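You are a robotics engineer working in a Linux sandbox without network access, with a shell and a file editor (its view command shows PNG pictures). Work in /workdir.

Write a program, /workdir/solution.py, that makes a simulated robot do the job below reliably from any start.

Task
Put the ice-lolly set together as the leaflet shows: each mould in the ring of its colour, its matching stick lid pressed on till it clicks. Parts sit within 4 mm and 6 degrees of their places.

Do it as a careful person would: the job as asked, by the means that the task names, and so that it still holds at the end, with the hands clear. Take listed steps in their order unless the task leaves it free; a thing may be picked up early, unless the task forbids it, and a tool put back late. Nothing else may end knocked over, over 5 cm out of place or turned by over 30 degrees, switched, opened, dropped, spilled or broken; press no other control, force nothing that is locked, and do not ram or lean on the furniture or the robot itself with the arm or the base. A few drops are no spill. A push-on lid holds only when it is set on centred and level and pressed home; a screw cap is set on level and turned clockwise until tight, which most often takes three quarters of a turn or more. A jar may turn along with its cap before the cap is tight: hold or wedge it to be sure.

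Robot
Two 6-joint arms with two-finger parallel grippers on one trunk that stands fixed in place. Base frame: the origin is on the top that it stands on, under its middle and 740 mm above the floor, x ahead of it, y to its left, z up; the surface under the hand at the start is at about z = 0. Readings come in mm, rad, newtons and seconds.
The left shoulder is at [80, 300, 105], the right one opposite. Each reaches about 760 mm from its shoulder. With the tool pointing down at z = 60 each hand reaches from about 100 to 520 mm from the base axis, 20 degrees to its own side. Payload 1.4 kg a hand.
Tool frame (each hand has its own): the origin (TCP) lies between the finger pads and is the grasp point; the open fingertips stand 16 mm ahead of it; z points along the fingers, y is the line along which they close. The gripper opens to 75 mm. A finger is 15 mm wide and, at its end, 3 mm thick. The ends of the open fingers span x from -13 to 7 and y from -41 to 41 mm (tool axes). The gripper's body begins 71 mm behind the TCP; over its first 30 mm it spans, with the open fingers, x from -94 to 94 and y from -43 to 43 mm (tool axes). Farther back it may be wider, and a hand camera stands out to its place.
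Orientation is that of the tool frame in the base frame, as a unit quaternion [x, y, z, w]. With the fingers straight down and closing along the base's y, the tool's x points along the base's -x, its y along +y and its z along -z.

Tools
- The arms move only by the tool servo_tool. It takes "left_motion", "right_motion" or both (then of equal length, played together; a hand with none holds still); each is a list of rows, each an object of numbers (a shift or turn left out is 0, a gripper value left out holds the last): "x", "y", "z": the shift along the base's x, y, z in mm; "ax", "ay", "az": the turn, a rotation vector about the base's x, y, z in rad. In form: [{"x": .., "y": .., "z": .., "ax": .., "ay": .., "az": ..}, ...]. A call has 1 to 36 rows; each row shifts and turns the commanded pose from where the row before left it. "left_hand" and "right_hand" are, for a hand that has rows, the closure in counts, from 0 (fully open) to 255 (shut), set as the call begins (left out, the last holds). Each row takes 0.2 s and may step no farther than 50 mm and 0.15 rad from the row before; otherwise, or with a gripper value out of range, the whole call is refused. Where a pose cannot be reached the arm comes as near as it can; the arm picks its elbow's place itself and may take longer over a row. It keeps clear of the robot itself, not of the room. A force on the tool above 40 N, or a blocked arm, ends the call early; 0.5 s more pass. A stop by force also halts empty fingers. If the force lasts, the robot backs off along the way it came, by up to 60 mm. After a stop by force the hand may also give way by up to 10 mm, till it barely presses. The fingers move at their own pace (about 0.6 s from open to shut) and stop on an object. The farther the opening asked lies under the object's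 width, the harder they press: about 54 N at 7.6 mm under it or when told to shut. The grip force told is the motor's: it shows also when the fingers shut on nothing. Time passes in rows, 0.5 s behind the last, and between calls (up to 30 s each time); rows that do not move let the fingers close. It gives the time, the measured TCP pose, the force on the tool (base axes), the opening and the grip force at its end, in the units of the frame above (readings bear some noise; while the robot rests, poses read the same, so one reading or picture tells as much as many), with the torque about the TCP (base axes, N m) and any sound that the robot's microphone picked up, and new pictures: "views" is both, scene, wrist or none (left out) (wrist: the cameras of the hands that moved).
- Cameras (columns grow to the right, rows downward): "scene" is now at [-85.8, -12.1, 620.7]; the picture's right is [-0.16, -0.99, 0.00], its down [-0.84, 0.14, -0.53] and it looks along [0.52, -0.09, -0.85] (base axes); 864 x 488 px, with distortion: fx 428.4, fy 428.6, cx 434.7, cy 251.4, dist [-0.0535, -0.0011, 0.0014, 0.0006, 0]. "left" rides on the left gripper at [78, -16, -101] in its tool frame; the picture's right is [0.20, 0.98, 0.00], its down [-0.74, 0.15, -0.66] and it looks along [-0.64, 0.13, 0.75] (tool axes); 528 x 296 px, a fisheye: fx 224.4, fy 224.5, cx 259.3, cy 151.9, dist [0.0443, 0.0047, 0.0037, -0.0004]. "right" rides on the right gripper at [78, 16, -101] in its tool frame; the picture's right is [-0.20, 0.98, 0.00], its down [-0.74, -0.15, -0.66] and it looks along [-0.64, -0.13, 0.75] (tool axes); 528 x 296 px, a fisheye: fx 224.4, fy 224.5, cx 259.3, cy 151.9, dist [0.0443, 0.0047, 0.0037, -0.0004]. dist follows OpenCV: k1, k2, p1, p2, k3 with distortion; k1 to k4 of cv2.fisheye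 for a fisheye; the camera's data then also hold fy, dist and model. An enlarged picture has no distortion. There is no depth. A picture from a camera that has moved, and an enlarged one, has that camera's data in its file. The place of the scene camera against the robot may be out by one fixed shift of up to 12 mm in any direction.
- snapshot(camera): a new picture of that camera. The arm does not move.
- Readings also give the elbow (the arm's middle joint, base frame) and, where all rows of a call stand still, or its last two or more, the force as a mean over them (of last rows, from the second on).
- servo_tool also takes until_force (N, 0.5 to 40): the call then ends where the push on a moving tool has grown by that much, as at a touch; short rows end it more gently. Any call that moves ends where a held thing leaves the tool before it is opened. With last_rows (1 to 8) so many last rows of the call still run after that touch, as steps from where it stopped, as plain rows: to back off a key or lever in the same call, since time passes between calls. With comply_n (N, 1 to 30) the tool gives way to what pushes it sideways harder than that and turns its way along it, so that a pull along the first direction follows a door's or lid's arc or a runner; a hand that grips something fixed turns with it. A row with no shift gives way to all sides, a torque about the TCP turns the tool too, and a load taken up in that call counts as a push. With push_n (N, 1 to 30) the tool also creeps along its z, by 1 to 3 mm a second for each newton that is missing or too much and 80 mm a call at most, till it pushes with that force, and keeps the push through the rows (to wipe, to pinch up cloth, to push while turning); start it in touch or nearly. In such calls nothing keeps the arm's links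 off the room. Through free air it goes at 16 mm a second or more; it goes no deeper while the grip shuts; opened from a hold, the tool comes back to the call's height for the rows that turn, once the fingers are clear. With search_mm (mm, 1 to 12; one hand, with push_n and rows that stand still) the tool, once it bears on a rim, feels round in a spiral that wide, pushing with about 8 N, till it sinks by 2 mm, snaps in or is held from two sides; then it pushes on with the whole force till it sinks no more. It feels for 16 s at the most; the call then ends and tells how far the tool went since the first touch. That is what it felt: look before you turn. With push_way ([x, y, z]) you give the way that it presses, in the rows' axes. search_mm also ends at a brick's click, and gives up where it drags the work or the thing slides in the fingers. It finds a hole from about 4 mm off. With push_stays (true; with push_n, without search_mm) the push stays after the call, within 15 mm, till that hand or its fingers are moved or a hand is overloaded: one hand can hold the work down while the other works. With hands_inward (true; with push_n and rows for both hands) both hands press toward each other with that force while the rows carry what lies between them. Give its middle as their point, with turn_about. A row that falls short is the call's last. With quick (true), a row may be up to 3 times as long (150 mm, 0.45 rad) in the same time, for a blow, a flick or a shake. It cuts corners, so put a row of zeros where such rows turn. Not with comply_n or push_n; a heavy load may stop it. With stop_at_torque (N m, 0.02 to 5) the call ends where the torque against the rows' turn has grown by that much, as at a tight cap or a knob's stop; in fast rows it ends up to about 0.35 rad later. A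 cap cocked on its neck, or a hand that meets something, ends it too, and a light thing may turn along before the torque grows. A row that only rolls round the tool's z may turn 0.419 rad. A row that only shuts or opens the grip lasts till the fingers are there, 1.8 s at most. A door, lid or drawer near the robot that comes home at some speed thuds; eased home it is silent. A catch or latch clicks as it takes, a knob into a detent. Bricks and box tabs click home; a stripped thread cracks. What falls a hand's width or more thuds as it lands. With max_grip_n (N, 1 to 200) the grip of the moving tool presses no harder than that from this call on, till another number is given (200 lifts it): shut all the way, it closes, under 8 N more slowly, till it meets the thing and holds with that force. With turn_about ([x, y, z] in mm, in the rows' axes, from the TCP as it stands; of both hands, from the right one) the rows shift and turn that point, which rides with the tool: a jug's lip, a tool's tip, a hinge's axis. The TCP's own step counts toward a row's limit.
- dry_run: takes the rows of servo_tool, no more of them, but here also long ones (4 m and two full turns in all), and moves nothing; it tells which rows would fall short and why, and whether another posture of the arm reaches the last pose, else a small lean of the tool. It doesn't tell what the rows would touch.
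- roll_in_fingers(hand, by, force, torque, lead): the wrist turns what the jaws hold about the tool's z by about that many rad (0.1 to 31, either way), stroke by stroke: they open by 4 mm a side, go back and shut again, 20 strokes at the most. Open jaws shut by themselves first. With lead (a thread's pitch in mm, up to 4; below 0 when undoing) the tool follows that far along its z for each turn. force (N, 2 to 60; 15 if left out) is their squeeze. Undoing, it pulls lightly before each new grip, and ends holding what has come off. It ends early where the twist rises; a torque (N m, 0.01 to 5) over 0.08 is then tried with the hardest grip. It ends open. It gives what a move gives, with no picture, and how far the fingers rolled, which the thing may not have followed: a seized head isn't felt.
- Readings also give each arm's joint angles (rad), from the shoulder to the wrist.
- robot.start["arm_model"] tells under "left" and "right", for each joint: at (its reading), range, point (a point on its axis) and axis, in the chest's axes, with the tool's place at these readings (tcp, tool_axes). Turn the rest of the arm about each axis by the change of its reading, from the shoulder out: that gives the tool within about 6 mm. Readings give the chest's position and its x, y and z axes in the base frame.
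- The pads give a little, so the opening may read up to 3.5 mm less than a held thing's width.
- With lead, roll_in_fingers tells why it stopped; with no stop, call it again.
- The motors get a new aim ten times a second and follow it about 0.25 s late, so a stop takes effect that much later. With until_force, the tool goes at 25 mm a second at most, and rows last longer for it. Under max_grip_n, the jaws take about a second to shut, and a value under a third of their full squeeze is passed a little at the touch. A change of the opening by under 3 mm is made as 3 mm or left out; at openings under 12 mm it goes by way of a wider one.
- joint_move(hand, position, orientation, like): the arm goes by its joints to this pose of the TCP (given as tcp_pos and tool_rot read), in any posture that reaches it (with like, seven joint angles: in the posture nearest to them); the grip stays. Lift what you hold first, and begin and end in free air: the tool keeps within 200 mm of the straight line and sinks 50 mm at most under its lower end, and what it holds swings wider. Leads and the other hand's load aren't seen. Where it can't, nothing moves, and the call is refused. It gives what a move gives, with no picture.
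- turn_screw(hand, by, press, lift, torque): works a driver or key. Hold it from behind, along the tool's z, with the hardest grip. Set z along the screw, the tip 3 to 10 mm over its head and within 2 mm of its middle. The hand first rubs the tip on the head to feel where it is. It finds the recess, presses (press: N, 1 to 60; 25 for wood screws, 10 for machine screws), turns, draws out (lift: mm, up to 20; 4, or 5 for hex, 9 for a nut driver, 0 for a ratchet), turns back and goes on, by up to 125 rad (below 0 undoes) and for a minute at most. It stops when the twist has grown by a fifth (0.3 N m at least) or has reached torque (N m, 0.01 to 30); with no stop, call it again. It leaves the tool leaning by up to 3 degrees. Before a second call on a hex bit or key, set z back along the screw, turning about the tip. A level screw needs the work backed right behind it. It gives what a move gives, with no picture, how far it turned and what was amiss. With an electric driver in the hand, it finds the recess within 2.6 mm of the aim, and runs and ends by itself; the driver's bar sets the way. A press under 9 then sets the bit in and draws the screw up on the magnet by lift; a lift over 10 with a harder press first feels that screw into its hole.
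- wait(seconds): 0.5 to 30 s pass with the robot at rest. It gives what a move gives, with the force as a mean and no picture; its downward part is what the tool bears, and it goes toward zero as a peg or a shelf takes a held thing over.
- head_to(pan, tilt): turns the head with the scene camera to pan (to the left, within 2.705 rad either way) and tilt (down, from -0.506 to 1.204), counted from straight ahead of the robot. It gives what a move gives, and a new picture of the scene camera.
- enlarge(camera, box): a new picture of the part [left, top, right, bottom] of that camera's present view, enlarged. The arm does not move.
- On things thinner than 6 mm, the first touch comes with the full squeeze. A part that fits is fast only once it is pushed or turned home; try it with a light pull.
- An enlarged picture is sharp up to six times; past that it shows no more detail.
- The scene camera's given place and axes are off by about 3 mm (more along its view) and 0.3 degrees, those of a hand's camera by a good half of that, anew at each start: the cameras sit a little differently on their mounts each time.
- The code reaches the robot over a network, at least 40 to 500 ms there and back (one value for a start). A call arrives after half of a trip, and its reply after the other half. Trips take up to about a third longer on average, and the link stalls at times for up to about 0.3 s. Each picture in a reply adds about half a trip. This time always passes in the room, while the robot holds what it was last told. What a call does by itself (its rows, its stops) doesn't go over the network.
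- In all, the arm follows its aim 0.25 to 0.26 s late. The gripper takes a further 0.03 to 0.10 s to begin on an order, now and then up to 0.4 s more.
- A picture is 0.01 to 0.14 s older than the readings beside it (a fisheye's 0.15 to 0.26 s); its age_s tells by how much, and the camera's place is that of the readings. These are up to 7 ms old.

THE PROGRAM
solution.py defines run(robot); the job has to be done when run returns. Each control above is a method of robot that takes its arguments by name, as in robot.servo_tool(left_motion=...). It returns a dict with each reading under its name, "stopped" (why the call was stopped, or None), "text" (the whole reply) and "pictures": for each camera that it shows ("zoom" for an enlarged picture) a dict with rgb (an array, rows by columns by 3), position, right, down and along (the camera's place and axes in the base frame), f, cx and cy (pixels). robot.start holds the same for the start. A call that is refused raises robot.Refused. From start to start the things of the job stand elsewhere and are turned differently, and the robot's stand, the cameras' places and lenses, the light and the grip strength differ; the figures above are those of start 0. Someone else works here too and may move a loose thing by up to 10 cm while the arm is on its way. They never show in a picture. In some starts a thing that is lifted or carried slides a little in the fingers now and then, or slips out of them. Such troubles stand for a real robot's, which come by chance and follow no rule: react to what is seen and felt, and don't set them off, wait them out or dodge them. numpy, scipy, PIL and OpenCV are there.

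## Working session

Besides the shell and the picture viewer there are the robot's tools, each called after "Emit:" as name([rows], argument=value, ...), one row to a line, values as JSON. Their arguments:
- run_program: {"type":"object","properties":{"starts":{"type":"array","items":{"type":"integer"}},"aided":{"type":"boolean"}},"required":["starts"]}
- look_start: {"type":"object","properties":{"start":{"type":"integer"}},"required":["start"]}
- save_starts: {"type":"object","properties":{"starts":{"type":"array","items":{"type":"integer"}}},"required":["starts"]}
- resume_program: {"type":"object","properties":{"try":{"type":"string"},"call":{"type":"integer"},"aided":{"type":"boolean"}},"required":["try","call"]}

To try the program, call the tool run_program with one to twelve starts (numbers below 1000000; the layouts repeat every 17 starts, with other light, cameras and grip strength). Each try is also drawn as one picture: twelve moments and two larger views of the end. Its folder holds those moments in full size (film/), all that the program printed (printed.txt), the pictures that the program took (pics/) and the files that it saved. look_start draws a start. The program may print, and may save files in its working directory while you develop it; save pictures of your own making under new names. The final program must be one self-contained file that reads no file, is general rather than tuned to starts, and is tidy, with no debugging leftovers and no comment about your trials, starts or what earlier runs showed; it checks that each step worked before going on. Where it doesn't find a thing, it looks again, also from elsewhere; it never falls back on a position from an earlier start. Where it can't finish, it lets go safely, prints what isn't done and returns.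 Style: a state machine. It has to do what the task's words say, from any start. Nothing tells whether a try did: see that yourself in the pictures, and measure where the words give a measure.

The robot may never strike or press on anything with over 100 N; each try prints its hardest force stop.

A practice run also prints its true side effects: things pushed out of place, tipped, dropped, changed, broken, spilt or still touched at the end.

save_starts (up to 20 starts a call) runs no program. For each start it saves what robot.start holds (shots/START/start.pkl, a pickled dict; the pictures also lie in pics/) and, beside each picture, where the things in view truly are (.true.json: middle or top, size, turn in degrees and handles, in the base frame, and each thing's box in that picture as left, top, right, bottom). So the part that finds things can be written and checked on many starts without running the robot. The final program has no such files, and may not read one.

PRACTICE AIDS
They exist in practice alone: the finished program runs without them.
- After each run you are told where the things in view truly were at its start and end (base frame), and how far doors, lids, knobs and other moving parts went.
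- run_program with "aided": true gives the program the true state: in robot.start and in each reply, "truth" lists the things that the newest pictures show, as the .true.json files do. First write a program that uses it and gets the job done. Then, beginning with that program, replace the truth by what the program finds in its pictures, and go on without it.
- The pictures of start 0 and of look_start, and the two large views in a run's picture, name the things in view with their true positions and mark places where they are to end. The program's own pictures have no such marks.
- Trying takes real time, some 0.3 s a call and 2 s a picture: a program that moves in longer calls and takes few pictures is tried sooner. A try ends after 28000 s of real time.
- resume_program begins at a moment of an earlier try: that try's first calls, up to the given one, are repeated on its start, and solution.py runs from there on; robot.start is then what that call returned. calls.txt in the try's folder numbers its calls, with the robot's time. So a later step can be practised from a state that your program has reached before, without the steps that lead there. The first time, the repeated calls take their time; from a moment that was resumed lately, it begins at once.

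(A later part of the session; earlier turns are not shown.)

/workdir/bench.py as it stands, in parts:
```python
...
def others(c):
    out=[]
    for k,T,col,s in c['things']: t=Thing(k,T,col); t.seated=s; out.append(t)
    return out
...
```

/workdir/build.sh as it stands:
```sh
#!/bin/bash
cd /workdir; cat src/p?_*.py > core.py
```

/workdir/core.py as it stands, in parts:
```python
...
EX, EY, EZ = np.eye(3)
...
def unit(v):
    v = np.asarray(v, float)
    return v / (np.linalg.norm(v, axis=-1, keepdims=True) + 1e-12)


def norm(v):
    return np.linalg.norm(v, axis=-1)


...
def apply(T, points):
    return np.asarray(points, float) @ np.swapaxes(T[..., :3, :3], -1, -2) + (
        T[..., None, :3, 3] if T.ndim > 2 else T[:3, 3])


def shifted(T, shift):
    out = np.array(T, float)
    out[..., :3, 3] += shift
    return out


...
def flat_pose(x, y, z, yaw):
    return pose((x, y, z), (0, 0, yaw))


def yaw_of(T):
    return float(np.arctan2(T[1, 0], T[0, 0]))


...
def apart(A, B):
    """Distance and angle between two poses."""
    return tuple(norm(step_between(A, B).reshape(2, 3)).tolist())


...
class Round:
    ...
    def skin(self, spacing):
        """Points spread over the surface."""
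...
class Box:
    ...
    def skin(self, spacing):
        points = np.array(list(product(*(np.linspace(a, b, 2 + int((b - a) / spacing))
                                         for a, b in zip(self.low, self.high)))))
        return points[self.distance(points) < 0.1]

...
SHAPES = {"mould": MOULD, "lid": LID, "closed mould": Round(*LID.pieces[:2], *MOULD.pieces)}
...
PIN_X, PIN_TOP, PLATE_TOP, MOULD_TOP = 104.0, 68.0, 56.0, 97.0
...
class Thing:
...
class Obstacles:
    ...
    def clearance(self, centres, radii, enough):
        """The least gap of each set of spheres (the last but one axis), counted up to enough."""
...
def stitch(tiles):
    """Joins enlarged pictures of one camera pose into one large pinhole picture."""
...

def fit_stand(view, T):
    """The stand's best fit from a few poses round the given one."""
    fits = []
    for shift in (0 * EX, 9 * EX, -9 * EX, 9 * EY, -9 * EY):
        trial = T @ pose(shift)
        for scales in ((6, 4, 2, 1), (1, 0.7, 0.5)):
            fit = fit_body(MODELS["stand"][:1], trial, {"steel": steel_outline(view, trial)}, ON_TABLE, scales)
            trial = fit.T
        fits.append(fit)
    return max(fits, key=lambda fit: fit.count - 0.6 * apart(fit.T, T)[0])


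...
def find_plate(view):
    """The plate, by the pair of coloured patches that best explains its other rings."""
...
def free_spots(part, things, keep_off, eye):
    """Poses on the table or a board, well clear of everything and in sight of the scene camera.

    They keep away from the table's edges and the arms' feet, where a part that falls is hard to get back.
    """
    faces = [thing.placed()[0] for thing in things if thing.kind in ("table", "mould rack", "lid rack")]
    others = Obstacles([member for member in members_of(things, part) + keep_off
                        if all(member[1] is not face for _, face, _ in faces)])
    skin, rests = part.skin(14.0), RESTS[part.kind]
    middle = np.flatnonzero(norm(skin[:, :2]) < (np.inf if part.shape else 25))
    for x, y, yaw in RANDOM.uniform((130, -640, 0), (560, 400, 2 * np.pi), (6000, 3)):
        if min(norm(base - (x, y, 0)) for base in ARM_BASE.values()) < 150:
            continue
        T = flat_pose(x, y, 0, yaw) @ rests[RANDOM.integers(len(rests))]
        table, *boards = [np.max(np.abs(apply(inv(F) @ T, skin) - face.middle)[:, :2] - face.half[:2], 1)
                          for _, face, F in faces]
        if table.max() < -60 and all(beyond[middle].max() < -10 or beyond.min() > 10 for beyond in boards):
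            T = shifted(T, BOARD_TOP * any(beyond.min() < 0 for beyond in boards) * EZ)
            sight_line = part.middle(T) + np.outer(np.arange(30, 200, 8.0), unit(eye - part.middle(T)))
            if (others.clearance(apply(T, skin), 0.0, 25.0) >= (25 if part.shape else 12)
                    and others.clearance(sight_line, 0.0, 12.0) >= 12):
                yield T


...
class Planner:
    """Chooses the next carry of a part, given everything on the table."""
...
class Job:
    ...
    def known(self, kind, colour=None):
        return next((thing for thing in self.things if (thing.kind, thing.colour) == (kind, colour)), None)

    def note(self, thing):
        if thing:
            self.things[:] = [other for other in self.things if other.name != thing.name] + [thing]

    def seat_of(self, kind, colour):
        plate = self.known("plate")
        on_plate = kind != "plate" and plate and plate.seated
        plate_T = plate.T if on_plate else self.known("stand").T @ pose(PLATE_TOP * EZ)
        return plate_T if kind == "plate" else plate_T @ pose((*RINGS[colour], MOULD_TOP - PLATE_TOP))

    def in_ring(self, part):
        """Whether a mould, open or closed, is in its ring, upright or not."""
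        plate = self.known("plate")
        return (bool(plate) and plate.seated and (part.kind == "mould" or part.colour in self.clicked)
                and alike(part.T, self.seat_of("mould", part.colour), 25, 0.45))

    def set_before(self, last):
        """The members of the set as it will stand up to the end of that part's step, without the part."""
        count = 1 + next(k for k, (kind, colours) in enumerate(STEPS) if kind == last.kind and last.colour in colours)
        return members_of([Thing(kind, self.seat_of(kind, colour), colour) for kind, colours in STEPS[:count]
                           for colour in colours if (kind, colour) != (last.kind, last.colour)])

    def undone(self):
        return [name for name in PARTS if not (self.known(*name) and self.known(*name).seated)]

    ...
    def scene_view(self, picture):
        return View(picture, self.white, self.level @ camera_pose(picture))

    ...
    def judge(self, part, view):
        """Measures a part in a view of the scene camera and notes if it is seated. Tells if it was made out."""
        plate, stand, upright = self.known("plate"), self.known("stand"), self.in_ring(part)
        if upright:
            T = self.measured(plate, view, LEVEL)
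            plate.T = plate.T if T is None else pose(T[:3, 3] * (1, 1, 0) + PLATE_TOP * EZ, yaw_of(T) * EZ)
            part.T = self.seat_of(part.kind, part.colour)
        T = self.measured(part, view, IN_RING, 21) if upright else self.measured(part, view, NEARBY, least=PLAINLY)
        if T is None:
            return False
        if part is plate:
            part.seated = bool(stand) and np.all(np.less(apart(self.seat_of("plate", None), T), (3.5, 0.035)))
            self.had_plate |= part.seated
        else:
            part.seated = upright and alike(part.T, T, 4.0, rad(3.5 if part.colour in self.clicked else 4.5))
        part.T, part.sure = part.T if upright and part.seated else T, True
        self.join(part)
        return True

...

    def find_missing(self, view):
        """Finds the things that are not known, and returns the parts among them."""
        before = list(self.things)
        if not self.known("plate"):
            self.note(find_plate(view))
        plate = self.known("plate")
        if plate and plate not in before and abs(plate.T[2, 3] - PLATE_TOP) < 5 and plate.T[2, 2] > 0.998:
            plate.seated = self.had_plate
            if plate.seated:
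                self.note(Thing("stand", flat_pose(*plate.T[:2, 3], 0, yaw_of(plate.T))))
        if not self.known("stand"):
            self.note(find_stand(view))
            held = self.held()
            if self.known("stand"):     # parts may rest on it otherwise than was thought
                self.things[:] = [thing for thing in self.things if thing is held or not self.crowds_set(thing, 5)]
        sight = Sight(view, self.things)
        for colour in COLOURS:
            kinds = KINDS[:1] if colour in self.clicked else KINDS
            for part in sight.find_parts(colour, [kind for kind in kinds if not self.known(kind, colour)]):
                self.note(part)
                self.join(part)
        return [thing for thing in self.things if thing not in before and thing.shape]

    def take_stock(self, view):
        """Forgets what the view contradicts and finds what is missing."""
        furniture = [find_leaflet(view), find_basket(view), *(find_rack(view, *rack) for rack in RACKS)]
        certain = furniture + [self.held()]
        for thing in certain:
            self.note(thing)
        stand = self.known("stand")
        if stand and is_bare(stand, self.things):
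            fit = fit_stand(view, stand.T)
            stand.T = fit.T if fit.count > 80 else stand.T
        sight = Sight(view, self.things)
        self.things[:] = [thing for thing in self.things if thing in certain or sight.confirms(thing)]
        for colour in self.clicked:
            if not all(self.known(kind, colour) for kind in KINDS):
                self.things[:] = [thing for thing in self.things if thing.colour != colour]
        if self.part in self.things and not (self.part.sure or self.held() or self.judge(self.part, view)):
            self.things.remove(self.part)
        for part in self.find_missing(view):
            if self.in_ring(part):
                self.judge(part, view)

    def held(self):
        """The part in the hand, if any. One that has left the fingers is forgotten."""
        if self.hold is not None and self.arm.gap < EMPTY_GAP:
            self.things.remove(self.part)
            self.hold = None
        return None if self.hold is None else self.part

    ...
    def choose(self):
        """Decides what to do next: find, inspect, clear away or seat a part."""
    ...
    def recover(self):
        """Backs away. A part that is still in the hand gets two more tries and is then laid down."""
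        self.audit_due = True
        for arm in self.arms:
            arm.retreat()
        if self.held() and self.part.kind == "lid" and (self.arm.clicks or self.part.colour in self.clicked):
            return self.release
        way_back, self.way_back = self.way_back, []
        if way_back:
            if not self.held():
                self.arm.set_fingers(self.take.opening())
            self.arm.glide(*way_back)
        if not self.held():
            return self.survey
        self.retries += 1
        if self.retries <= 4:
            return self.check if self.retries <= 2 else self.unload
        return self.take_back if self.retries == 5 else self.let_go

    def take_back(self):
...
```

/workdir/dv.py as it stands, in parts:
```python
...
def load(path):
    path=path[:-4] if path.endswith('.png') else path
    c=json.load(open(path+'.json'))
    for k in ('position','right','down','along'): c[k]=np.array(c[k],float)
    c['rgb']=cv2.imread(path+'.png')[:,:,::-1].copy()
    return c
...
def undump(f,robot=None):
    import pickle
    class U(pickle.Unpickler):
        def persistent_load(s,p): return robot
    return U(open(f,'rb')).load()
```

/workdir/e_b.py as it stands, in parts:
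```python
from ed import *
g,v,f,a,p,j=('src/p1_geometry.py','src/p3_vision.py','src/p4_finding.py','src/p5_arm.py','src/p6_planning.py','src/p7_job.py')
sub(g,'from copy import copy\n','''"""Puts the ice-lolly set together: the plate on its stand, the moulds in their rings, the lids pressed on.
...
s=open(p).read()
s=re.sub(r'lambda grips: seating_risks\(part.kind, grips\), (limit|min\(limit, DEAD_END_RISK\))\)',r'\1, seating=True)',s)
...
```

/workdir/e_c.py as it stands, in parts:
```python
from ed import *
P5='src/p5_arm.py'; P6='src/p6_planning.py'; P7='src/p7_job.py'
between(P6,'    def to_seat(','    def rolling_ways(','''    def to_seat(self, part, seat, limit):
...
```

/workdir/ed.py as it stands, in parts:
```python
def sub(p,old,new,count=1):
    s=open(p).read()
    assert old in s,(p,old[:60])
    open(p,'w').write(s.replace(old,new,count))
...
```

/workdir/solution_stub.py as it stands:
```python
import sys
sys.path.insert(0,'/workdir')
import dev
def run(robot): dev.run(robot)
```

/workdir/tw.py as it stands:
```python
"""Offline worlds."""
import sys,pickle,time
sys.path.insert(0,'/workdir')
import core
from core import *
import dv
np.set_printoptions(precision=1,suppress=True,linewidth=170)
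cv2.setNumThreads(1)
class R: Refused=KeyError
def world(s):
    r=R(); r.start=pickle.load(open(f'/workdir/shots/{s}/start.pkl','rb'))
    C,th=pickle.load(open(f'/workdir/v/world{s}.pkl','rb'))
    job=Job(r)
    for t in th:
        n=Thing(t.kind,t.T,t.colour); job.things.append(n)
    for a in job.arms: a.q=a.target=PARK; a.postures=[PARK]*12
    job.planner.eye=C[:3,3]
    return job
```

```bash
cd /workdir && awk '/call 45[0-9]$/{f=1} /call 48[0-9]$/{f=0} f' runs/063_start205/log.txt | cut -c1-210 | head -60; cat src/p5_arm.py | sed -n '/^class Arm/,$p' | head -230
```

```text
> check  call 450
> choose  call 451
  PLAN purple lid [ 154.5 -549.    24.2] t113 right w16 lean 82 r2.0 to SEAT ways at [-8.9  0.  17.2] z [-0.5, 0.03, -0.87] [[28, -1, 48]] [[0, 0, 30]] [[0, 0, 66]] [[-14, -53, 7]] cpu 0.2
> reach purple lid call 451
   #452 t919.1 r set_fingers 4 {'right_hand': 153} off [ 3.5  3.6 -3.5] 0.9d F [0.2, -0.6, -1.0] gap 29.4
   #453 t926.9 r sweep 36  off [ 5.   1.1 -1.4] 1.5d F [-0.2, 0.5, 0.4] gap 29.4
   #454 t928.3 r sweep 4  off [ 2.1  1.4 -0.2] 1.3d F [-1.0, 0.9, -0.4] gap 29.4
  fit146 learn right doubt 7 miss -1.0 marks +1 q [-0.8  0.6  1.5  1.5  0.3 -0.6] err [ 0.1 -0.1  0.  -1.   0.   0.4] [-2.7 -0.6 -4.5]
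   #drift [-0.2  0.   0.9]
  fit147 reach[0] purple lid at [ 162.1 -550.8   23.5] t112.7 moved [ 0.2 -1.3  2.4] 0.3d n=123 share=0.73 | vs truth [0.7 0.6 2.6] t112
> approach purple lid call 456
   #457 t932.5 r approach 15 {'until_force': 12} off [ 1.2  3.  -1.8] 0.2d F [1.5, -1.1, -0.4] gap 29.4
   #458 t933.5 r settle 2  off [ 0.2  0.9 -0.4] 0.5d F [-0.2, 0.3, -0.6] gap 29.4
> grasp purple lid call 458
   #459 t935.1 r set_fingers 4 {'right_hand': 255} off [-0.1  0.  -0.1] 0.6d F [0.3, -0.1, -0.2] gap 14.5
   #460 t937.3 r grasp 8  off [ 1.6 -1.   1.8] 0.5d F [-0.4, -0.2, -0.3] gap 14.5
  fit148 measure_hold[0] purple lid at [ 164.4 -551.1   56.2] t113.5 moved [0.6 0.7 0.9] 1.2d n=120 share=0.77 | vs truth [2.  0.5 2.4] t112
> carry purple lid call 461
   #462 t945.4 r sweep 35  off [ 0.7 -1.1  1.4] 1.0d F [0.1, -1.1, 0.1] gap 14.5
  fit149 learn right doubt 10 miss 2.9 marks +3 q [-0.  -0.5  2.6  0.  -1.3 -0.4] err [ 0.1 -0.  -0.1 -1.   0.   0.3] [-2.8 -0.5 -4.5]
   #drift [ 0.4 -0.4 -0.5]
  fit150 measure_hold[0] purple lid at [ 300.8 -144.3  164.6] t1.5 moved [ 0.6 -0.5 -0.3] 1.4d n=111 share=0.68 | vs truth [ 0.7 -0.5 -2.4] t2
> seat_lid purple lid call 464
   #465 t947.6 r bring 4  off [ 0.7  0.2 -0.3] 0.5d F [-0.6, 0.4, 0.7] gap 14.5
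   #drift [ 0.6 -0.5  0. ]
  fit151 measure_hold[0] purple lid at [ 300.5 -142.6  157.2] t0.9 moved [0.4 0.  0.5] 0.5d n=111 share=0.70 | vs truth [ 1.4 -1.6 -2.8] t0
  fit152 seat_lid purple mould at [ 302.1 -141.1   94. ] t0.2 moved [ 2.6  1.7 -3. ] 0.2d n=96 share=0.56 | vs truth [ 2.2  0.8 -3.5] t0
  mouth height 8 at [ 300.6 -145.    94.3] vs truth [ 0.6 -2.9 -3.2]
   #467 t951.3 r bring 13  off [ 1.1 -0.4 -2. ] 0.6d F [-0.7, -0.3, -0.5] gap 14.5
   #468 t952.3 r settle 2  off [-0.5  0.7  0.1] 0.2d F [-0.4, 0.6, -0.5] gap 14.5
   #469 t954.4 r bring 7 {'until_force': 14} off [-0.1  1.8  1.8] 0.1d F [0.9, -0.6, -0.5] gap 14.5
> press purple lid call 469
   #470 t955.8 r push 4  off [ 2.8  2.  10.1] 3.9d F [-0.2, -0.1, 5.5] gap 14.5 T [0.04, -0.04, 0.01] [([299.0, -142.0, 54.0], 0), ([299.0, -142.0, 90.0], 1)]
   #471 t957.2 r push 4  off [ 4.7  3.6 17.2] 6.5d F [0.4, 0.1, 10.4] gap 14.5 T [0.12, -0.06, 0.0] [([299.0, -142.0, 54.0], 0), ([299.0, -142.0, 90.0], 1)]
   #472 t958.6 r push 4  off [ 6.8  5.3 22.6] 9.0d F [1.2, -1.6, 12.7] gap 14.5 T [0.02, -0.02, -0.04] [([299.0, -142.0, 54.0], 1), ([299.0, -142.0, 89.0], 1)] ** None ['heard: snap']
   #473 t960.4 r push 6  off [-0.2  1.8  0.1] 0.4d F [-0.8, 0.3, -1.4] gap 14.5 T [-0.01, 0.06, -0.01] [([299.0, -142.0, 55.0], 0), ([299.0, -142.0, 89.0], 0)]
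> release purple lid call 473
   #474 t962.0 r set_fingers 4 {'right_hand': 133} off [-0.1  1.8  1.1] 0.1d F [0.7, -0.4, 0.4] gap 35.6
!! release Trouble('the right arm cannot reach that far')
PRINT release: the right arm cannot reach that far
> recover purple lid call 474
   #475 t963.5 r set_fingers 4 {'right_hand': 133} off [-0.1  1.8  1.1] 0.1d F [0.9, -0.3, -0.2] gap 35.6
!! recover Trouble('the right arm cannot reach that far')
PRINT recover: the right arm cannot reach that far
> recover purple lid call 475
> survey  call 475
   #476 t969.3 r sweep 26  off [ 3.5  2.1 -1.2] 0.7d F [-0.3, -0.6, -0.5] gap 35.6
  fit153 judge plate at [345.7 -78.8  55.3] t0.2 moved [-0.1  0.  -0.7] 0.2d n=357 share=0.82 | vs truth [ 0.7  0.2 -0.7] t0
  fit154 judge purple lid at [ 299.3 -141.9   96.7] t0.3 moved [-0.1  0.7 -0.3] 0.3d n=74 share=0.75 | vs truth [ 0.4  0.1 -0.3] t0
class Arm:
    def __init__(self, robot, hand):
        self.robot, self.hand = robot, hand
        self.read(robot.start)
        self.target, self.lead, self.aim = self.q, np.zeros(6), forward(hand, self.q)
        self.lens = robot.start["pictures"][hand]
        self.white = white_of(self.lens["rgb"])
        self.mount = inv(self.aim) @ camera_pose(self.lens)
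        self.gripper = gripper_spheres(hand)
        self.opening, self.clicks, self.came_by = OPEN, 0, []
        self.low, self.high = JOINT_LOW, JOINT_HIGH
        self.error, self.marks = np.zeros(18), []
        self.postures, self.doubt = [], 32.0       # from where it has been calibrated, and how far (mm) it may be off

    def read(self, reply):
        self.reading = [float(angle) for angle in reply[f"{self.hand}_joint angles"]]
        self.q = joints_from_reading(self.hand, self.reading)
        self.gap = reply[f"{self.hand}_finger_gap"]
        self.force = np.array(reply[f"{self.hand}_ft_force"])

    def base(self):
        return shifted(turned(HERE, self.error[9:12], ARM_BASE[self.hand]), self.error[6:9])

    def tool(self, q=None):
        return self.base() @ forward(self.hand, (self.q if q is None else q) + self.error[:6])

    def mount_fix(self):
        return shifted(turned(HERE, self.error[15:], self.mount[:3, 3]), self.error[12:15])

    def camera(self, q=None):
        return self.tool(q) @ self.mount_fix() @ self.mount

    def solve(self, T):
        """Joint readings for tool poses, and how far (rad) they stay inside their ranges."""
        q, room = inverse(self.hand, inv(self.base()) @ T)
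        q = q - self.error[:6]
        return q, np.minimum(room, np.minimum(q - self.low, self.high - q).min(-1))

    def gripper_points(self, opening):
        return self.gripper[:, :3] + np.multiply.outer(opening, self.gripper[:, 4] / 2)[..., None] * EY

    def frames(self, q):
        """The frames of the links. The error of the base belongs to the hand's readings, not to the shoulder."""
        frames = link_frames(self.hand, q + self.error[:6])
        return frames[:2] + [self.base() @ frame for frame in frames[2:]]

    def spheres(self, q, opening):
        """Centres and radii of the spheres round the links and the gripper, and the frames of the links."""
        frames = self.frames(q)
        links = np.stack([frames[k][..., :3, :] @ (*centre, 1) for k, centre, _ in LINKS], -2)
        centres = np.concatenate([links, apply(frames[-1], self.gripper_points(opening))], -2)
        return centres, np.r_[[radius for _, _, radius in LINKS], self.gripper[:, 3]], frames

    def members(self):
        """The arm as an obstacle to the other one."""
        centres, radii, _ = self.spheres(self.q, OPEN)
        blocks = [*zip(centres[:len(LINKS)], radii), *((apply(self.tool(), (0, 0, z)), 100) for z in (-130, -60))]
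        blocks.append((ARM_BASE[self.hand] + 70 * EZ, 70))
        return [(None, Round([(r, r), (-r, r)]), pose(centre)) for centre, r in blocks]

    # Moving

    def run(self, path, **options):
        """Plays a list of joint vectors, one a row, and tells why it stopped early, if it did."""
        for first in range(0, len(path), 36):
            rows = []
            for T in forward(self.hand, np.array(path[first:first + 36])):
                aim = stepped(T, self.lead)
                rows.append(dict(zip(("x", "y", "z", "ax", "ay", "az"), step_between(self.aim, aim).tolist())))
                self.aim = aim
            reply = self.robot.servo_tool(**{f"{self.hand}_motion": rows}, **options)
            self.read(reply)
            self.clicks += any(line.startswith("heard") and ("snap" in line or "click" in line)
                               for line in reply["text"].splitlines())
            stop = reply["stopped"] or next((words for words in MISHAPS if words in reply["text"]), None)
            if stop:
                self.target, self.lead, self.aim = self.q, np.zeros(6), forward(self.hand, self.q)
                return stop
        self.target = path[-1]
        return None

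    def move(self, path, **options):
        stop = self.run(path, **options)
        if stop:
            raise Trouble(f"the {self.hand} arm was stopped: {stop}")

    def sweep(self, corners):
        """Moves along straight lines between joint vectors, slowing down at each."""
        path, start, self.lead = [], self.target, self.lead - np.clip(self.lead, -TRAIL, TRAIL)
        for end in corners:
            fine = forward(self.hand, np.linspace(start, end, 31))
            shifts, turns = norm(np.diff(fine[:, :3, 3], axis=0)), norm(rotvec(fine[1:] @ inv(fine[:-1])))
            effort = np.maximum(shifts / 44, turns / 0.135)
            effort = np.r_[0, np.cumsum(np.maximum(effort, np.abs(end - start).max() / 30 / 0.15) + 1e-9)]
            t = np.linspace(0, 1, 2 + int(1.55 * effort[-1]))[1:]
            shares = np.interp(t - np.sin(2 * np.pi * t) / (4 * np.pi), effort / effort[-1], np.linspace(0, 1, 31))
            path += list(start + shares[:, None] * (end - start))
            start = end
        self.came_by = [self.target] + path
        self.move(path + [path[-1]] * 2)
        self.came_by = []

    def retreat(self):
        """Goes back a little along a sweep that was stopped."""
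        way, self.came_by = self.came_by, []
        if way:
            self.sweep([way[max(0, np.argmin(norm(np.array(way) - self.q)) - 3)]])

    def glide(self, *poses, step=5.0, touch=None):
        """Moves slowly along straight lines through tool poses, since the soft wrist strays from them at speed.

        With touch (N), it ends where it meets that force, and tells if it did.
        """
        path = [self.target]
        for end in poses:
            start = self.tool(path[-1])
            distance, angle = apart(start, end)
            count = 1 + int(max(distance, 100 * angle) / step)
            q, room = self.solve(blend(start, end, np.arange(1, count + 1) / count))
            if room.min() < -0.01:
                raise Trouble(f"the {self.hand} arm cannot reach that far")
            path += list(q)
        rows = list(path[1:] + FRICTION * np.tanh(np.diff(path, axis=0) / 0.002))
        stop = self.run(rows + [rows[-1], path[-1]], **({"until_force": touch} if touch else {}))
        if stop and "as was asked" not in stop:
            raise Trouble(f"the {self.hand} arm was stopped: {stop}")
        return bool(stop)

    def creep(self, *poses, touch):
        """Glides in short stages, and makes up in each for what the hand has strayed in the one before."""
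        for end in poses:
            start = self.tool(self.target)
            count = 1 + int(apart(start, end)[0] / 12)
            for stage in blend(start, end, np.arange(1, count + 1) / count):
                self.lead = self.lead + 0.7 * self.miss()
                if self.glide(stage, step=3.0, touch=touch):
                    return True
        return False

    def miss(self):
        """The shift and turn that are missing to the target."""
        return step_between(forward(self.hand, self.q), forward(self.hand, self.target))

    def settle(self, tolerance=1.3):
        """Leads the command past the target until the soft joints have arrived."""
        for _ in range(3):
            distance, angle = norm(self.miss().reshape(2, 3))
            if max(distance, 110 * angle) < tolerance:
                break
            self.mind_stops()
            if distance > 14:
                raise Trouble(f"the {self.hand} hand is caught on something")
            self.lead = self.lead + 0.8 * self.miss()
            self.move([self.target] * 2)

    def mind_stops(self):
        """A joint whose reading is off may meet its stop early. Its range is then narrowed."""
        lag = inverse(self.hand, self.aim)[0] - self.q
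        at_low, at_high = (lag < -0.045) & (self.q < JOINT_LOW + 0.15), (lag > 0.045) & (self.q > JOINT_HIGH - 0.15)
        if np.any(at_low | at_high):
            self.low, self.high = np.where(at_low, self.q, self.low), np.where(at_high, self.q, self.high)
            self.target, self.lead = self.q, np.zeros(6)
            raise Trouble(f"a joint of the {self.hand} arm is at its stop")

    def anchor(self):
        """Sets the commanded pose afresh if stops have left it elsewhere than is believed. For free air only."""
        if not alike(forward(self.hand, self.q), self.aim, 11, 0.045):
            self.lead, self.aim = np.zeros(6), forward(self.hand, self.target)
            self.read(self.robot.joint_move(hand=self.hand, position=self.aim[:3, 3].tolist(), like=self.reading,
                                            orientation=Rotation.from_matrix(self.aim[:3, :3]).as_quat().tolist()))

    def strain(self, q, point, force):
        """How far the joints' commands must lie beyond the joints for the tool to push with that force."""
        torques = [np.sum(np.cross(point - frame[..., :3, 3], force) * frame[..., :3, axis], -1)
                   for frame, axis in zip(self.frames(q), JOINT_AXES)]
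        return np.stack(torques, -1) / STIFFNESS

    def push(self, point, before, after):
        """Changes evenly the force with which the tool pushes down at a point."""
        rest = self.target
        start, end = (rest + self.strain(rest, point, -force * EZ) for force in (before, after))
        self.move(list(np.linspace(start, end, 2 + int(np.abs(end - start).sum() / 0.06))[1:]) + [end] * 2)
        self.target = rest

    def set_fingers(self, opening):
        self.opening = min(opening, OPEN)
        self.move([self.target] * 4, **{f"{self.hand}_hand": int(round(255 * (1 - self.opening / OPEN)))})

    # Looking

    def view_of(self, picture):
        correction = self.tool() @ self.mount_fix() @ inv(forward(self.hand, self.q))
        return View(picture, self.white, correction @ camera_pose(picture))

    def look(self):
        return self.view_of(self.robot.snapshot(camera=self.hand)["pictures"][self.hand])

    def look_closely(self, points):
        """An enlarged view of the part of the picture that holds the points."""
        lens = View(self.lens, self.white, self.camera())
        pixels = lens.project(points)
        half = np.clip(np.ptp(pixels, axis=0).max() / 2 + 8, 44, 130)
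        middle = np.clip((pixels.min(0) + pixels.max(0)) / 2, half, lens.size - half)
        box = [int(n) for n in np.r_[middle - half, middle + half]]
        return self.view_of(self.robot.enlarge(camera=self.hand, box=box)["pictures"]["zoom"])

    def learn(self, view, things, doubt):
        """Calibrates on the coloured things in a view, and tells how far (mm) they were from where expected."""
        members = [member for thing in things if thing.sure for member in thing.placed() if member[0] in COLOURS]
        eye, expected = pose(view.T[:3, 3]), view.T
        scales = [scale for scale in (45, 35, 25, 18, 12, 8, 5, 3, 2, 1.5, 1, 1) if scale < 1.2 * doubt]
        fit = fit_body([(colour, shape, inv(eye) @ T) for colour, shape, T in members], eye,
                       outlines_near(members, view, 1.5 * doubt), doubt * np.repeat([0.4, 0.002], 3), scales)
        view.T = eye @ inv(fit.T) @ expected
        to_tool, misses = inv(self.tool() @ self.mount_fix()) @ expected @ inv(view.T), []
        for colour, shape, T in members:
            outlines = outlines_near([(colour, shape, T)], view, 5, [m for m in members if m[2] is not T])
            fit = fit_body([(colour, shape, HERE)], T, outlines, (4, 4, 4, 1e-3, 1e-3, 1e-3), (3, 2, 1, 0.7, 0.5))
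            if fit.count >= 20 and fit.share > 0.5 and norm(fit.doubt()[:3]) < 3:
                middle = shape.height.mean() * EZ
                self.marks.append((self.q, apply(to_tool @ fit.T, middle), apply(T, middle)))
                ray = unit(apply(expected @ inv(view.T) @ fit.T, middle) - expected[:3, 3])
                misses.append(norm(np.cross(ray, apply(T, middle) - expected[:3, 3])))
        if misses:
            self.calibrate()
        view.T = self.camera()
        return float(np.median(misses)) if len(misses) >= 3 else None

    def calibrated(self):
        postures, marks = len(self.postures), len(self.marks)
```

```bash
cd /workdir && cat ed.py && cat > e_a.py <<'E'
from ed import *
sub('src/p7_job.py','''    def set_before(self, last):''','''    def on_posts(self, T):
        """Whether the plate in that pose lies on the stand's posts, as it can only with the pins in its holes."""
        near = self.had_plate or self.known("stand") and np.all(np.less(apart(self.seat_of("plate", None), T), (8, 0.1)))
        return bool(near) and abs(T[2, 3] - PLATE_TOP) < 4.5 and T[2, 2] > 0.999

    def set_before(self, last):''')
sub('src/p7_job.py','''        plate, stand, upright = self.known("plate"), self.known("stand"), self.in_ring(part)
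''','''        plate, upright = self.known("plate"), self.in_ring(part)
''')
sub('src/p7_job.py','''            part.seated = bool(stand) and np.all(np.less(apart(self.seat_of("plate", None), T), (3.5, 0.035)))
''','''            part.seated = self.on_posts(T)
''')
sub('src/p7_job.py','''    def find_missing(self, view):
        """Finds the things that are not known, and returns the parts among them."""
        before = list(self.things)
        if not self.known("plate"):
            self.note(find_plate(view))
        plate = self.known("plate")
        if plate and plate not in before and abs(plate.T[2, 3] - PLATE_TOP) < 5 and plate.T[2, 2] > 0.998:
            plate.seated = self.had_plate
            if plate.seated:
                self.note(Thing("stand", flat_pose(*plate.T[:2, 3], 0, yaw_of(plate.T))))
''','''    def look_for_plate(self, view):
        """Finds the plate if it is not known. On the posts it hides the stand, but tells where that is."""
        plate = None if self.known("plate") else find_plate(view)
        self.note(plate)
        if plate and self.on_posts(plate.T):
            plate.seated = self.had_plate = True
            self.note(Thing("stand", flat_pose(*plate.T[:2, 3], 0, yaw_of(plate.T))))

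    def find_missing(self, view):
        """Finds the things that are not known, and returns the parts among them."""
        before = list(self.things)
        self.look_for_plate(view)
''')
sub('src/p7_job.py','''            self.note(thing)
        stand = self.known("stand")
''','''            self.note(thing)
        stand = self.known("stand")
        if stand:
            self.look_for_plate(view)
''')
sub('src/p7_job.py','''        if self.retries <= 4:
            return self.check if self.retries <= 2 else self.unload
        return self.take_back if self.retries == 5 else self.let_go
''','''        if self.retries <= 2:
            return self.check if self.had_plate else self.survey
        return self.unload if self.retries <= 4 else self.take_back if self.retries == 5 else self.let_go
''')
sub('src/p4_finding.py','''    return max(fits, key=lambda fit: fit.count - 0.6 * apart(fit.T, T)[0])
''','''    best = max(fits, key=lambda fit: fit.count - 0.6 * apart(fit.T, T)[0])
    best.T = shifted(best.T, STAND_SEEMS_NEARER * unit((best.T - view.T)[:3, 3] * (1, 1, 0)))
    return best
''')
sub('src/p4_finding.py','''def fit_stand(view, T):''','''STAND_SEEMS_NEARER = 0.9        # by this much (mm) the stand's dark outline lies nearer to the camera than it does


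def fit_stand(view, T):''')
sub('src/p6_planning.py','''            if (others.clearance(apply(T, skin), 0.0, 25.0) >= (25 if part.shape else 12)
''','''            if (others.clearance(apply(T, column), 0.0, 25.0) >= (25 if part.shape else 12)
''')
sub('src/p6_planning.py','''    middle = np.flatnonzero(norm(skin[:, :2]) < (np.inf if part.shape else 25))
''','''    middle = np.flatnonzero(norm(skin[:, :2]) < (np.inf if part.shape else 25))
    column = skin if part.shape else np.vstack([skin + height * EZ for height in (0, 20, 40)])
''')
E
python3 e_a.py && ./build.sh && awk 'length>120' core.py; sed -n '/def take_stock/,/def held/p' core.py; cat t_plan.py; sed -n '/^def fit_body/,/^def /p' core.py | tail -30; grep -n "^class Fit" -A12 core.py
```

```text
def sub(p,old,new,count=1):
    s=open(p).read()
    assert old in s,(p,old[:60])
    open(p,'w').write(s.replace(old,new,count))
def between(p,a,b,new):
    s=open(p).read(); i=s.index(a); j=s.index(b,i) if b else len(s)
    open(p,'w').write(s[:i]+new+s[j:])
        near = self.had_plate or self.known("stand") and np.all(np.less(apart(self.seat_of("plate", None), T), (8, 0.1)))
    def take_stock(self, view):
        """Forgets what the view contradicts and finds what is missing."""
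        furniture = [find_leaflet(view), find_basket(view), *(find_rack(view, *rack) for rack in RACKS)]
        certain = furniture + [self.held()]
        for thing in certain:
            self.note(thing)
        stand = self.known("stand")
        if stand:
            self.look_for_plate(view)
        if stand and is_bare(stand, self.things):
            fit = fit_stand(view, stand.T)
            stand.T = fit.T if fit.count > 80 else stand.T
        sight = Sight(view, self.things)
        self.things[:] = [thing for thing in self.things if thing in certain or sight.confirms(thing)]
        for colour in self.clicked:
            if not all(self.known(kind, colour) for kind in KINDS):
                self.things[:] = [thing for thing in self.things if thing.colour != colour]
        if self.part in self.things and not (self.part.sure or self.held() or self.judge(self.part, view)):
            self.things.remove(self.part)
        for part in self.find_missing(view):
            if self.in_ring(part):
                self.judge(part, view)

    def held(self):
from tw import *
from multiprocessing import Pool
def play(job):
    out=''; skip=set()
    for n in range(45):
        t0=time.time()
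        try: st=job.choose()
        except Trouble as e:
            p=job.next_step()[0]; out+=f' [{p.name} NONE {p.middle().round()} t{np.degrees(np.arccos(p.T[2,2])):.0f}]'
            p.T=job.seat_of(p.kind,p.colour); p.seated=p.sure=True
            continue
        if st.__name__=='finish': break
        if st.__name__=='search': job.searches=99; out+=' [search]'; continue
        if st.__name__=='inspect': job.part.sure=True; continue
        p,take,put=job.part,job.take,job.put; a=take.arm
        if not put:
            out+=f' [{p.colour[0]}{p.kind[0]} {a.hand[0]} {"RAKE" if take.stroke else "PINCH"} w{take.width:.0f} r{LAST[0].risk:.1f} {time.time()-t0:.0f}s'
            if take.stroke: p.T=shifted(p.T,.8*take.stroke[-1])
            else:
                put=job.planner.set_down(a,p,squared(inv(take.tool)@p.T),take.width,job.seat); out+=f' down {put.part_T[:3,3].round() if put else None} {time.time()-t0:.0f}s'
                if put: p.T=put.part_T
            out+=']'
        else:
            G=inv(p.T)@take.tool; lean=np.degrees(np.arctan2(np.hypot(G[0,2],G[1,2]),-G[2,2]))*np.sign(-G[2,0])
            tr=''
            try:
                a.opening=take.opening(); a.target=PARK
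                job.planner.space(a).travel(a.solve(shifted(take.tool,take.empty[-1]))[0])
                a.opening=take.width; a.target=a.solve(shifted(take.tool,take.loaded[-1]))[0]
                job.planner.space(a,p).travel(a.solve(shifted(put.tool,put.loaded[-1]))[0],apply(inv(G),p.skin()))
            except Trouble: tr=' NOWAY'
            a.target=PARK; r=LAST[0].risk
            if r>2 or not job.to_seat or tr: out+=f' [{(p.colour or " ")[0]}{p.kind[0]} {a.hand[0]} a{lean:.0f} w{take.width:.0f} r{r:.1f}{"" if job.to_seat else " via"}{tr}{" %.0fs"%(time.time()-t0) if time.time()-t0>8 else ""}]'
            p.T=put.part_T; p.seated=job.to_seat; p.cleared=False
    return out
LAST=[None]; _adopt=Job.adopt
def adopt(self,part,plan):
    LAST[0]=_adopt(self,part,plan); return LAST[0]
Job.adopt=adopt
def one(s):
    t=time.time(); return f'{s}:'+play(world(s))+f' {time.time()-t:.0f}s'
if __name__=='__main__':
    ss=[int(a) for a in sys.argv[1:]] or range(17)
    with Pool(2) as Q:
        for o in Q.imap(one,ss): print(o,flush=True)
def fit_body(body, T, outlines, slack, scales=(12, 8, 5, 3, 2, 1.2, 0.7, 0.4, 0.3, 0.3)):
    """Moves a body until its silhouette meets the outlines.

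    slack is how far it may be expected to move: three shifts of its origin and three turns.
    """
    prior, stiffness = T, np.diag(1 / np.square(slack))
    for scale in scales:
        gap, normal, point, noise, agreement = body_gaps(body, T, outlines)
        width = np.maximum(scale, 2.5 * noise)
        weight = (agreement > (0.3 if scale > 4 else 0.8)) / (1 + (gap / width) ** 2) ** 2
        weight = weight / np.maximum(2.5 * noise, 0.3 * scale) ** 2
        J = np.c_[normal, np.cross(point - T[:3, 3], normal)]
        information = J.T @ (weight[:, None] * J) + stiffness
        strayed = step_between(prior, T)
        step = np.linalg.solve(information, J.T @ (weight * gap) - stiffness @ strayed)
        T = stepped(T, step * min(1.0, 0.35 / (norm(step[3:]) + 1e-9)))
    gap, _, _, noise, agreement = body_gaps(body, T, outlines)
    return Fit(T, gap, noise, (np.abs(gap) < np.maximum(3 * noise, 0.5)) & (agreement > 0.8), information)


def outlines_near(members, view, reach, rivals=(), floor=-np.inf):
604:class Fit:
605-    """A fitted pose, with the rays that agree with it and its uncertainty (shift, turn)."""
606-
607-    def __init__(self, T, gap, noise, good, information):
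608-        self.T, self.gap, self.noise, self.good, self.information = T, gap, noise, good, information
609-        self.count = int(good.sum())
610-        self.share = self.count / max(len(good), 1)
611-
612-    def doubt(self):
613-        return np.sqrt(np.diag(np.linalg.inv(self.information)))
614-
615-
616-def fit_body(body, T, outlines, slack, scales=(12, 8, 5, 3, 2, 1.2, 0.7, 0.4, 0.3, 0.3)):
```

```bash
cd /workdir && cat > e_a.py <<'E'
from ed import *
sub('src/p7_job.py','''        stand = self.known("stand")
        if stand:
            self.look_for_plate(view)
''','''        self.look_for_plate(view)
        stand = self.known("stand")
''')
sub('src/p7_job.py','''        near = self.had_plate or self.known("stand") and np.all(np.less(apart(self.seat_of("plate", None), T), (8, 0.1)))
        return bool(near) and abs(T[2, 3] - PLATE_TOP) < 4.5 and T[2, 2] > 0.999
''','''        near = self.known("stand") and np.all(np.less(apart(self.seat_of("plate", None), T), (8, 0.1)))
        return bool(self.had_plate or near) and abs(T[2, 3] - PLATE_TOP) < 4.5 and T[2, 2] > 0.999
''')
E
python3 e_a.py && ./build.sh && awk 'length>120' core.py; nproc; time python3 t_plan.py 2>&1 | cut -c1-420
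```

```text
2
0: [ym r a-90 w42 r0.9 via] [yl r PINCH w43 r0.9 14s down [ 182. -477.   21.] 19s] [rl r a-75 w8 r0.6 via] [bl r a-97 w43 r1.7 via] 29s
1: [yl r a135 w43 r1.2 via] [ol r a-82 w8 r0.7 via] [pl r a143 w8 r1.1 via] [bl l a-75 w8 r1.6 via] [gl r a-15 w16 r2.2 NOWAY] 24s
2: [ol r a-90 w8 r0.7 via] [rl r a135 w43 r1.2 via] [pl r a-45 w16 r0.4 via] [bl r a75 w16 r2.1] 14s
3: [yl r a-67 w8 r1.6 via] [bl l a-67 w8 r1.9 via] 13s
4: [yl r a135 w43 r1.4 via 12s] [bl r a98 w16 r0.8 via] 16s
5: [om r a-30 w42 r0.3 via] [ol r a90 w16 r0.4 via] [rl r a90 w8 r2.1 via] [pl r a-67 w8 r1.6 via] 8s
6: [ol r a113 w8 r0.8 via 11s] [rl r a-90 w8 r0.9 via] [pl r a-75 w43 r1.1 via] [bl r a-67 w8 r1.6 via] 23s
7: [yl r a-67 w16 r0.4 via] [rl r a-83 w43 r1.3 via] [pl r a-67 w8 r1.7 via] [bl r a113 w16 r1.0 via] 13s
8: [bm l a120 w36 r2.1 via] [ol r a120 w16 r1.0 via] [rl r a112 w43 r1.1 via] [bl r a-105 w43 r1.8 via] [gl r a120 w43 r1.3 via] 11s
9: [ p r a45 w8 r0.2 via] [yl r a-105 w8 r0.7 via] [ol r a90 w8 r1.9 via] [pl r a-97 w43 r1.5 via] 15s
10: [ol r a128 w8 r0.8 via] [bm l a120 w36 r1.0 via] [bm l a-60 w42 r0.8 via] [ol r a98 w16 r0.8 via] [rl r a-75 w16 r1.4 via] [pl r PINCH w8 r0.3 17s down [ 253. -357.   29.] 17s] 28s
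11: [om r a-75 w42 r1.5 via] [yl r a-60 w8 r2.7 via] [ol r a120 w8 r2.5 via] [bl r a-105 w43 r1.2 via] 20s
12: [bl r a120 w43 r1.5 via] [yl r a98 w16 r0.8 via] [ol r a-90 w8 r0.7 via] [rl r PINCH w8 r0.6 14s down [ 275. -335.   29.] 22s] [gl r a90 w8 r2.0 via] 31s
13: [bm r a-30 w42 r0.3 via] [ol r a105 w43 r1.8 via 40s] [pl r a75 w16 r0.6 via 35s] [gl r a-75 w8 r1.6 via 37s] [yl r RAKE w73 r1.3 30s] [yl l a128 w8 r1.9 via] [bl l a-75 w8 r1.6 via] 226s
14: [yl r a-67 w8 r1.6 via] [ol r a-97 w43 r1.4 via] [rl r a113 w16 r0.9 via] 9s
15: [om l a60 w42 r0.8 via] [rl r a135 w43 r1.7 via 15s] [bl r a-105 w8 r0.8 via 10s] 29s
16: [ol l a98 w43 r1.4 via] [rl r a128 w43 r2.3 via] [pl r a120 w16 r1.1 via] [gl r a142 w8 r1.0 via 9s] 23s
real	5m34.118s
user	8m57.893s
sys	0m9.674s
```

```bash
cd /workdir && cat t_begin2.py | head -30; cat tw.py; grep -l "no free way" runs/0[56]*/log.txt | while read f; do echo $f $(grep -c "^!!.*no free way" $f); done; ls runs/063_start186/pics | sed -n '1,8p;60,80p' | tr '\n' ' '
```

```text
"""First survey of saved runs, with core and core_prev."""
from t_stand import *
import core_prev, time
def stock(mod,J,view):
    v=mod.View.__new__(mod.View); v.__dict__.update(view.__dict__); v.masks,v.edges={},{}
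    K=mod.Job.__new__(mod.Job); K.things=[mod.Thing('robot',mod.HERE),mod.find_table(v)]; K.part=K.hold=None; K.clicked=set(); K.had_plate=False
    K.take_stock(v); return K
def one(run):
    J,view=first_mosaic(run); out=[]
    try: o=truth_of(run)
    except Exception: return ''
    A,B=stock(core_prev,J,view),stock(core,J,view)
    def se(K):
        s=K.known('stand')
        return (99,0,0) if not s else (round(float(norm(s.T[:2,3]-o['centre'][:2])),1),round((np.degrees(yaw_of(s.T))-o['yaw']+180)%360-180,1),fit_stand(view,s.T).count)
    line=f'{run[5:]} stand {se(A)[:2]} -> {se(B)}'.replace('np.float64','')
    for n in PARTS[1:]:
        a,b=A.known(*n),B.known(*n)
        if bool(a)!=bool(b) or a and (not alike(a.T,b.T,2.5,0.06) or a.sure!=b.sure):
            line+=f' | {n}'+''.join(f' {t.middle().round()} t{np.degrees(np.arccos(min(1,t.T[2,2]))):.0f} {t.sure}' if t else ' None' for t in (a,b))
    return line
if __name__=='__main__':
    runs=sorted(sum((glob.glob(f'runs/{r}_start*') for r in sys.argv[1:]),[]))
    for l in Pool(2).imap(one,runs): print(l)
"""Offline worlds."""
import sys,pickle,time
sys.path.insert(0,'/workdir')
import core
from core import *
import dv
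np.set_printoptions(precision=1,suppress=True,linewidth=170)
cv2.setNumThreads(1)
class R: Refused=KeyError
def world(s):
    r=R(); r.start=pickle.load(open(f'/workdir/shots/{s}/start.pkl','rb'))
    C,th=pickle.load(open(f'/workdir/v/world{s}.pkl','rb'))
    job=Job(r)
    for t in th:
        n=Thing(t.kind,t.T,t.colour); job.things.append(n)
    for a in job.arms: a.q=a.target=PARK; a.postures=[PARK]*12
    job.planner.eye=C[:3,3]
    return job
runs/054_start177/log.txt 1
runs/063_start186/log.txt 1
000_left.json 000_left.png 000_right.json 000_right.png 000_scene.json 000_scene.png 005_scene.json 005_scene.png 077_scene.png 078_scene.json 078_scene.png 082_right.json 082_right.png 083_zoom.json 083_zoom.png 091_scene.json 091_scene.png 092_scene.json 092_scene.png 096_right.json 096_right.png 097_zoom.json 097_zoom.png 107_zoom.json 107_zoom.png 108_scene.json 108_scene.png 112_right.json 112_right.png 
```

```bash
cd /workdir && grep -n "def first_mosaic" -A14 t_stand.py; ls runs/063_start186/pics | grep -E '^1[12][0-9]_zoom.png' | tr '\n' ' '; cat > t_186b.py <<'E'
from tw import *
from dv import undump, load
import glob
run='runs/063_start186'
J=undump(run+'/state_108_recover.pkl',None); J.arm.gap=0; J.held()
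fs=[f'{run}/pics/{n}_zoom.png' for n in range(119,135)]
import os; fs=[f for f in fs if os.path.exists(f)][:9]; print(fs[0],fs[-1])
view=J.scene_view(stitch([load(f) for f in fs]))
J.take_stock(view); p,s=J.known('plate'),J.known('stand')
print(p.T[:3,3],p.seated,s.T[:3,3],len(J.things),len(J.undone()))
for run in ('runs/063_start186','runs/063_start203'):
  J=undump(sorted(glob.glob(run+'/state_[34]?_choose.pkl'))[-1],None); J.planner.grips=Planner(J.arms,J.things).grips
  for t in J.things: t.shape=SHAPES.get(t.kind); t.members=Thing(t.kind,t.T,t.colour).members
  t0=time.time(); print(J.choose().__name__,J.part.name,J.to_seat,J.put and (J.put.part_T[:3,3],np.degrees(yaw_of(J.put.part_T))),time.time()-t0)
E
python3 t_186b.py
```

```text
5:def first_mosaic(run):
6-    pics=[p for p in sorted(glob.glob(run+'/pics/*.png'),key=lambda p:int(os.path.basename(p).split('_')[0])) if '/000_' not in p]
7-    st=sorted(glob.glob(run+'/state_*_choose.pkl'),key=lambda f:int(f.split('_')[-2]))
8-    J=undump(st[0]); pic=stitch([load(p) for p in pics[1:10]])
9-    return J,J.scene_view(pic)
10-def truth_of(run): return json.load(open(run+'/end.json'))['steel lolly stand']
11-if __name__=='__main__':
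12-    run='runs/042_start134'; J,view=first_mosaic(run); o=truth_of(run)
13-    _, saturation, value = np.moveaxis(view.hsv, -1, 0)
14-    dark = np.clip(0.95 - value, 0, 0.45) * (saturation < 0.25) * (1 - view.mask("teal")) * (value > 0.15)
15-    base = MODELS["stand"][0][1]
16-    T, sc = search_level(view, dark, np.vstack([border(base, -9), border(base, -40)]), border(base, 12),(330, -50, 0), (150, 280, rad(90)), (14, 14, rad(7.5)))
17-    print(T[:3,3],np.degrees(yaw_of(T)),sc); f=fit_stand(view,T); print(f.T[:3,3],np.degrees(yaw_of(f.T)),f.count,f.share)
18-    TT=flat_pose(*o['centre'][:2],0,rad(o['yaw'])); f2=fit_stand(view,TT); print('from truth',f2.T[:3,3],np.degrees(yaw_of(f2.T)),f2.count,f2.share)
19-    ims=[]
113_zoom.png 119_zoom.png 124_zoom.png 129_zoom.png runs/063_start186/pics/119_zoom.png runs/063_start186/pics/129_zoom.pngTraceback (most recent call last):
  File "/workdir/t_186b.py", line 10, in <module>
    print(p.T[:3,3],p.seated,s.T[:3,3],len(J.things),len(J.undone()))
                             ^^^
AttributeError: 'NoneType' object has no attribute 'T'
```

```bash
cd /workdir && ls runs/063_start186/pics | grep png | sort -n | tr '\n' ' ' | sed 's/\.png//g' | cut -c1-1200; echo; sed -n '108,122p' runs/063_start186/calls.txt | cut -c1-120
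```

```text
000_left 000_right 000_scene 005_scene 006_zoom 007_zoom 008_zoom 009_zoom 010_zoom 011_zoom 012_zoom 013_zoom 014_zoom 017_left 020_left 023_left 027_left 030_left 035_right 037_right 042_right 046_right 050_right 053_scene 057_right 058_zoom 064_zoom 067_right 068_zoom 077_scene 078_scene 082_right 083_zoom 091_scene 092_scene 096_right 097_zoom 107_zoom 108_scene 112_right 113_zoom 119_zoom 123_right 124_zoom 129_zoom 138_zoom 139_zoom 140_zoom 141_zoom 142_zoom 143_zoom 144_zoom 145_zoom 146_zoom 147_scene 150_left 151_zoom 159_zoom 161_left 162_zoom 165_zoom 169_zoom 175_zoom 180_zoom 185_scene 186_scene 188_left 189_zoom 194_zoom 199_zoom 204_scene 205_scene 207_left 208_zoom 212_zoom 216_zoom 219_zoom 229_zoom 230_zoom 231_zoom 232_zoom 233_zoom 234_zoom 235_zoom 236_zoom 237_zoom 238_scene 241_left 242_zoom 248_zoom 250_left 251_zoom 256_zoom 259_zoom 263_scene 264_scene 266_left 267_zoom 272_zoom 274_zoom 279_scene 280_scene 282_left 283_zoom 286_zoom 290_zoom 299_zoom 300_zoom 301_zoom 302_zoom 303_zoom 304_zoom 305_zoom 306_zoom 307_zoom 308_scene 311_left 312_zoom 318_zoom 320_left 321_zoom 327_zoom 332_zoom 336_scene 337_scene 339_left 340_zoom 342_left 343_zoom 348_zo

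108 281.8 s servo_tool
109 283.5 s servo_tool
110 285.0 s servo_tool
111 292.4 s servo_tool
112 292.6 s enlarge
113 292.9 s enlarge
114 293.2 s enlarge
115 293.5 s enlarge
116 293.8 s enlarge
117 294.1 s enlarge
118 294.4 s enlarge
119 294.8 s enlarge
120 295.1 s enlarge
121 299.4 s snapshot
122 301.5 s servo_tool
```

```bash
cd /workdir && sed -i 's/range(119,135)/range(138,147)/' t_186b.py && python3 t_186b.py
```

```text
runs/063_start186/pics/138_zoom.png runs/063_start186/pics/146_zoom.png
[382.4   9.   55.8] True [382.4   9.    0. ] 20 12
reach plate False (array([153. ,   4.1,   6. ]), np.float64(-96.22075015010462)) 1.5615243911743164
reach plate False (array([ 266.6, -317.6,   14. ]), np.float64(76.08234482272064)) 1.879305362701416
```

```bash
cd /workdir; cp solution_stub.py solution.py
```

```text
(no output)
```

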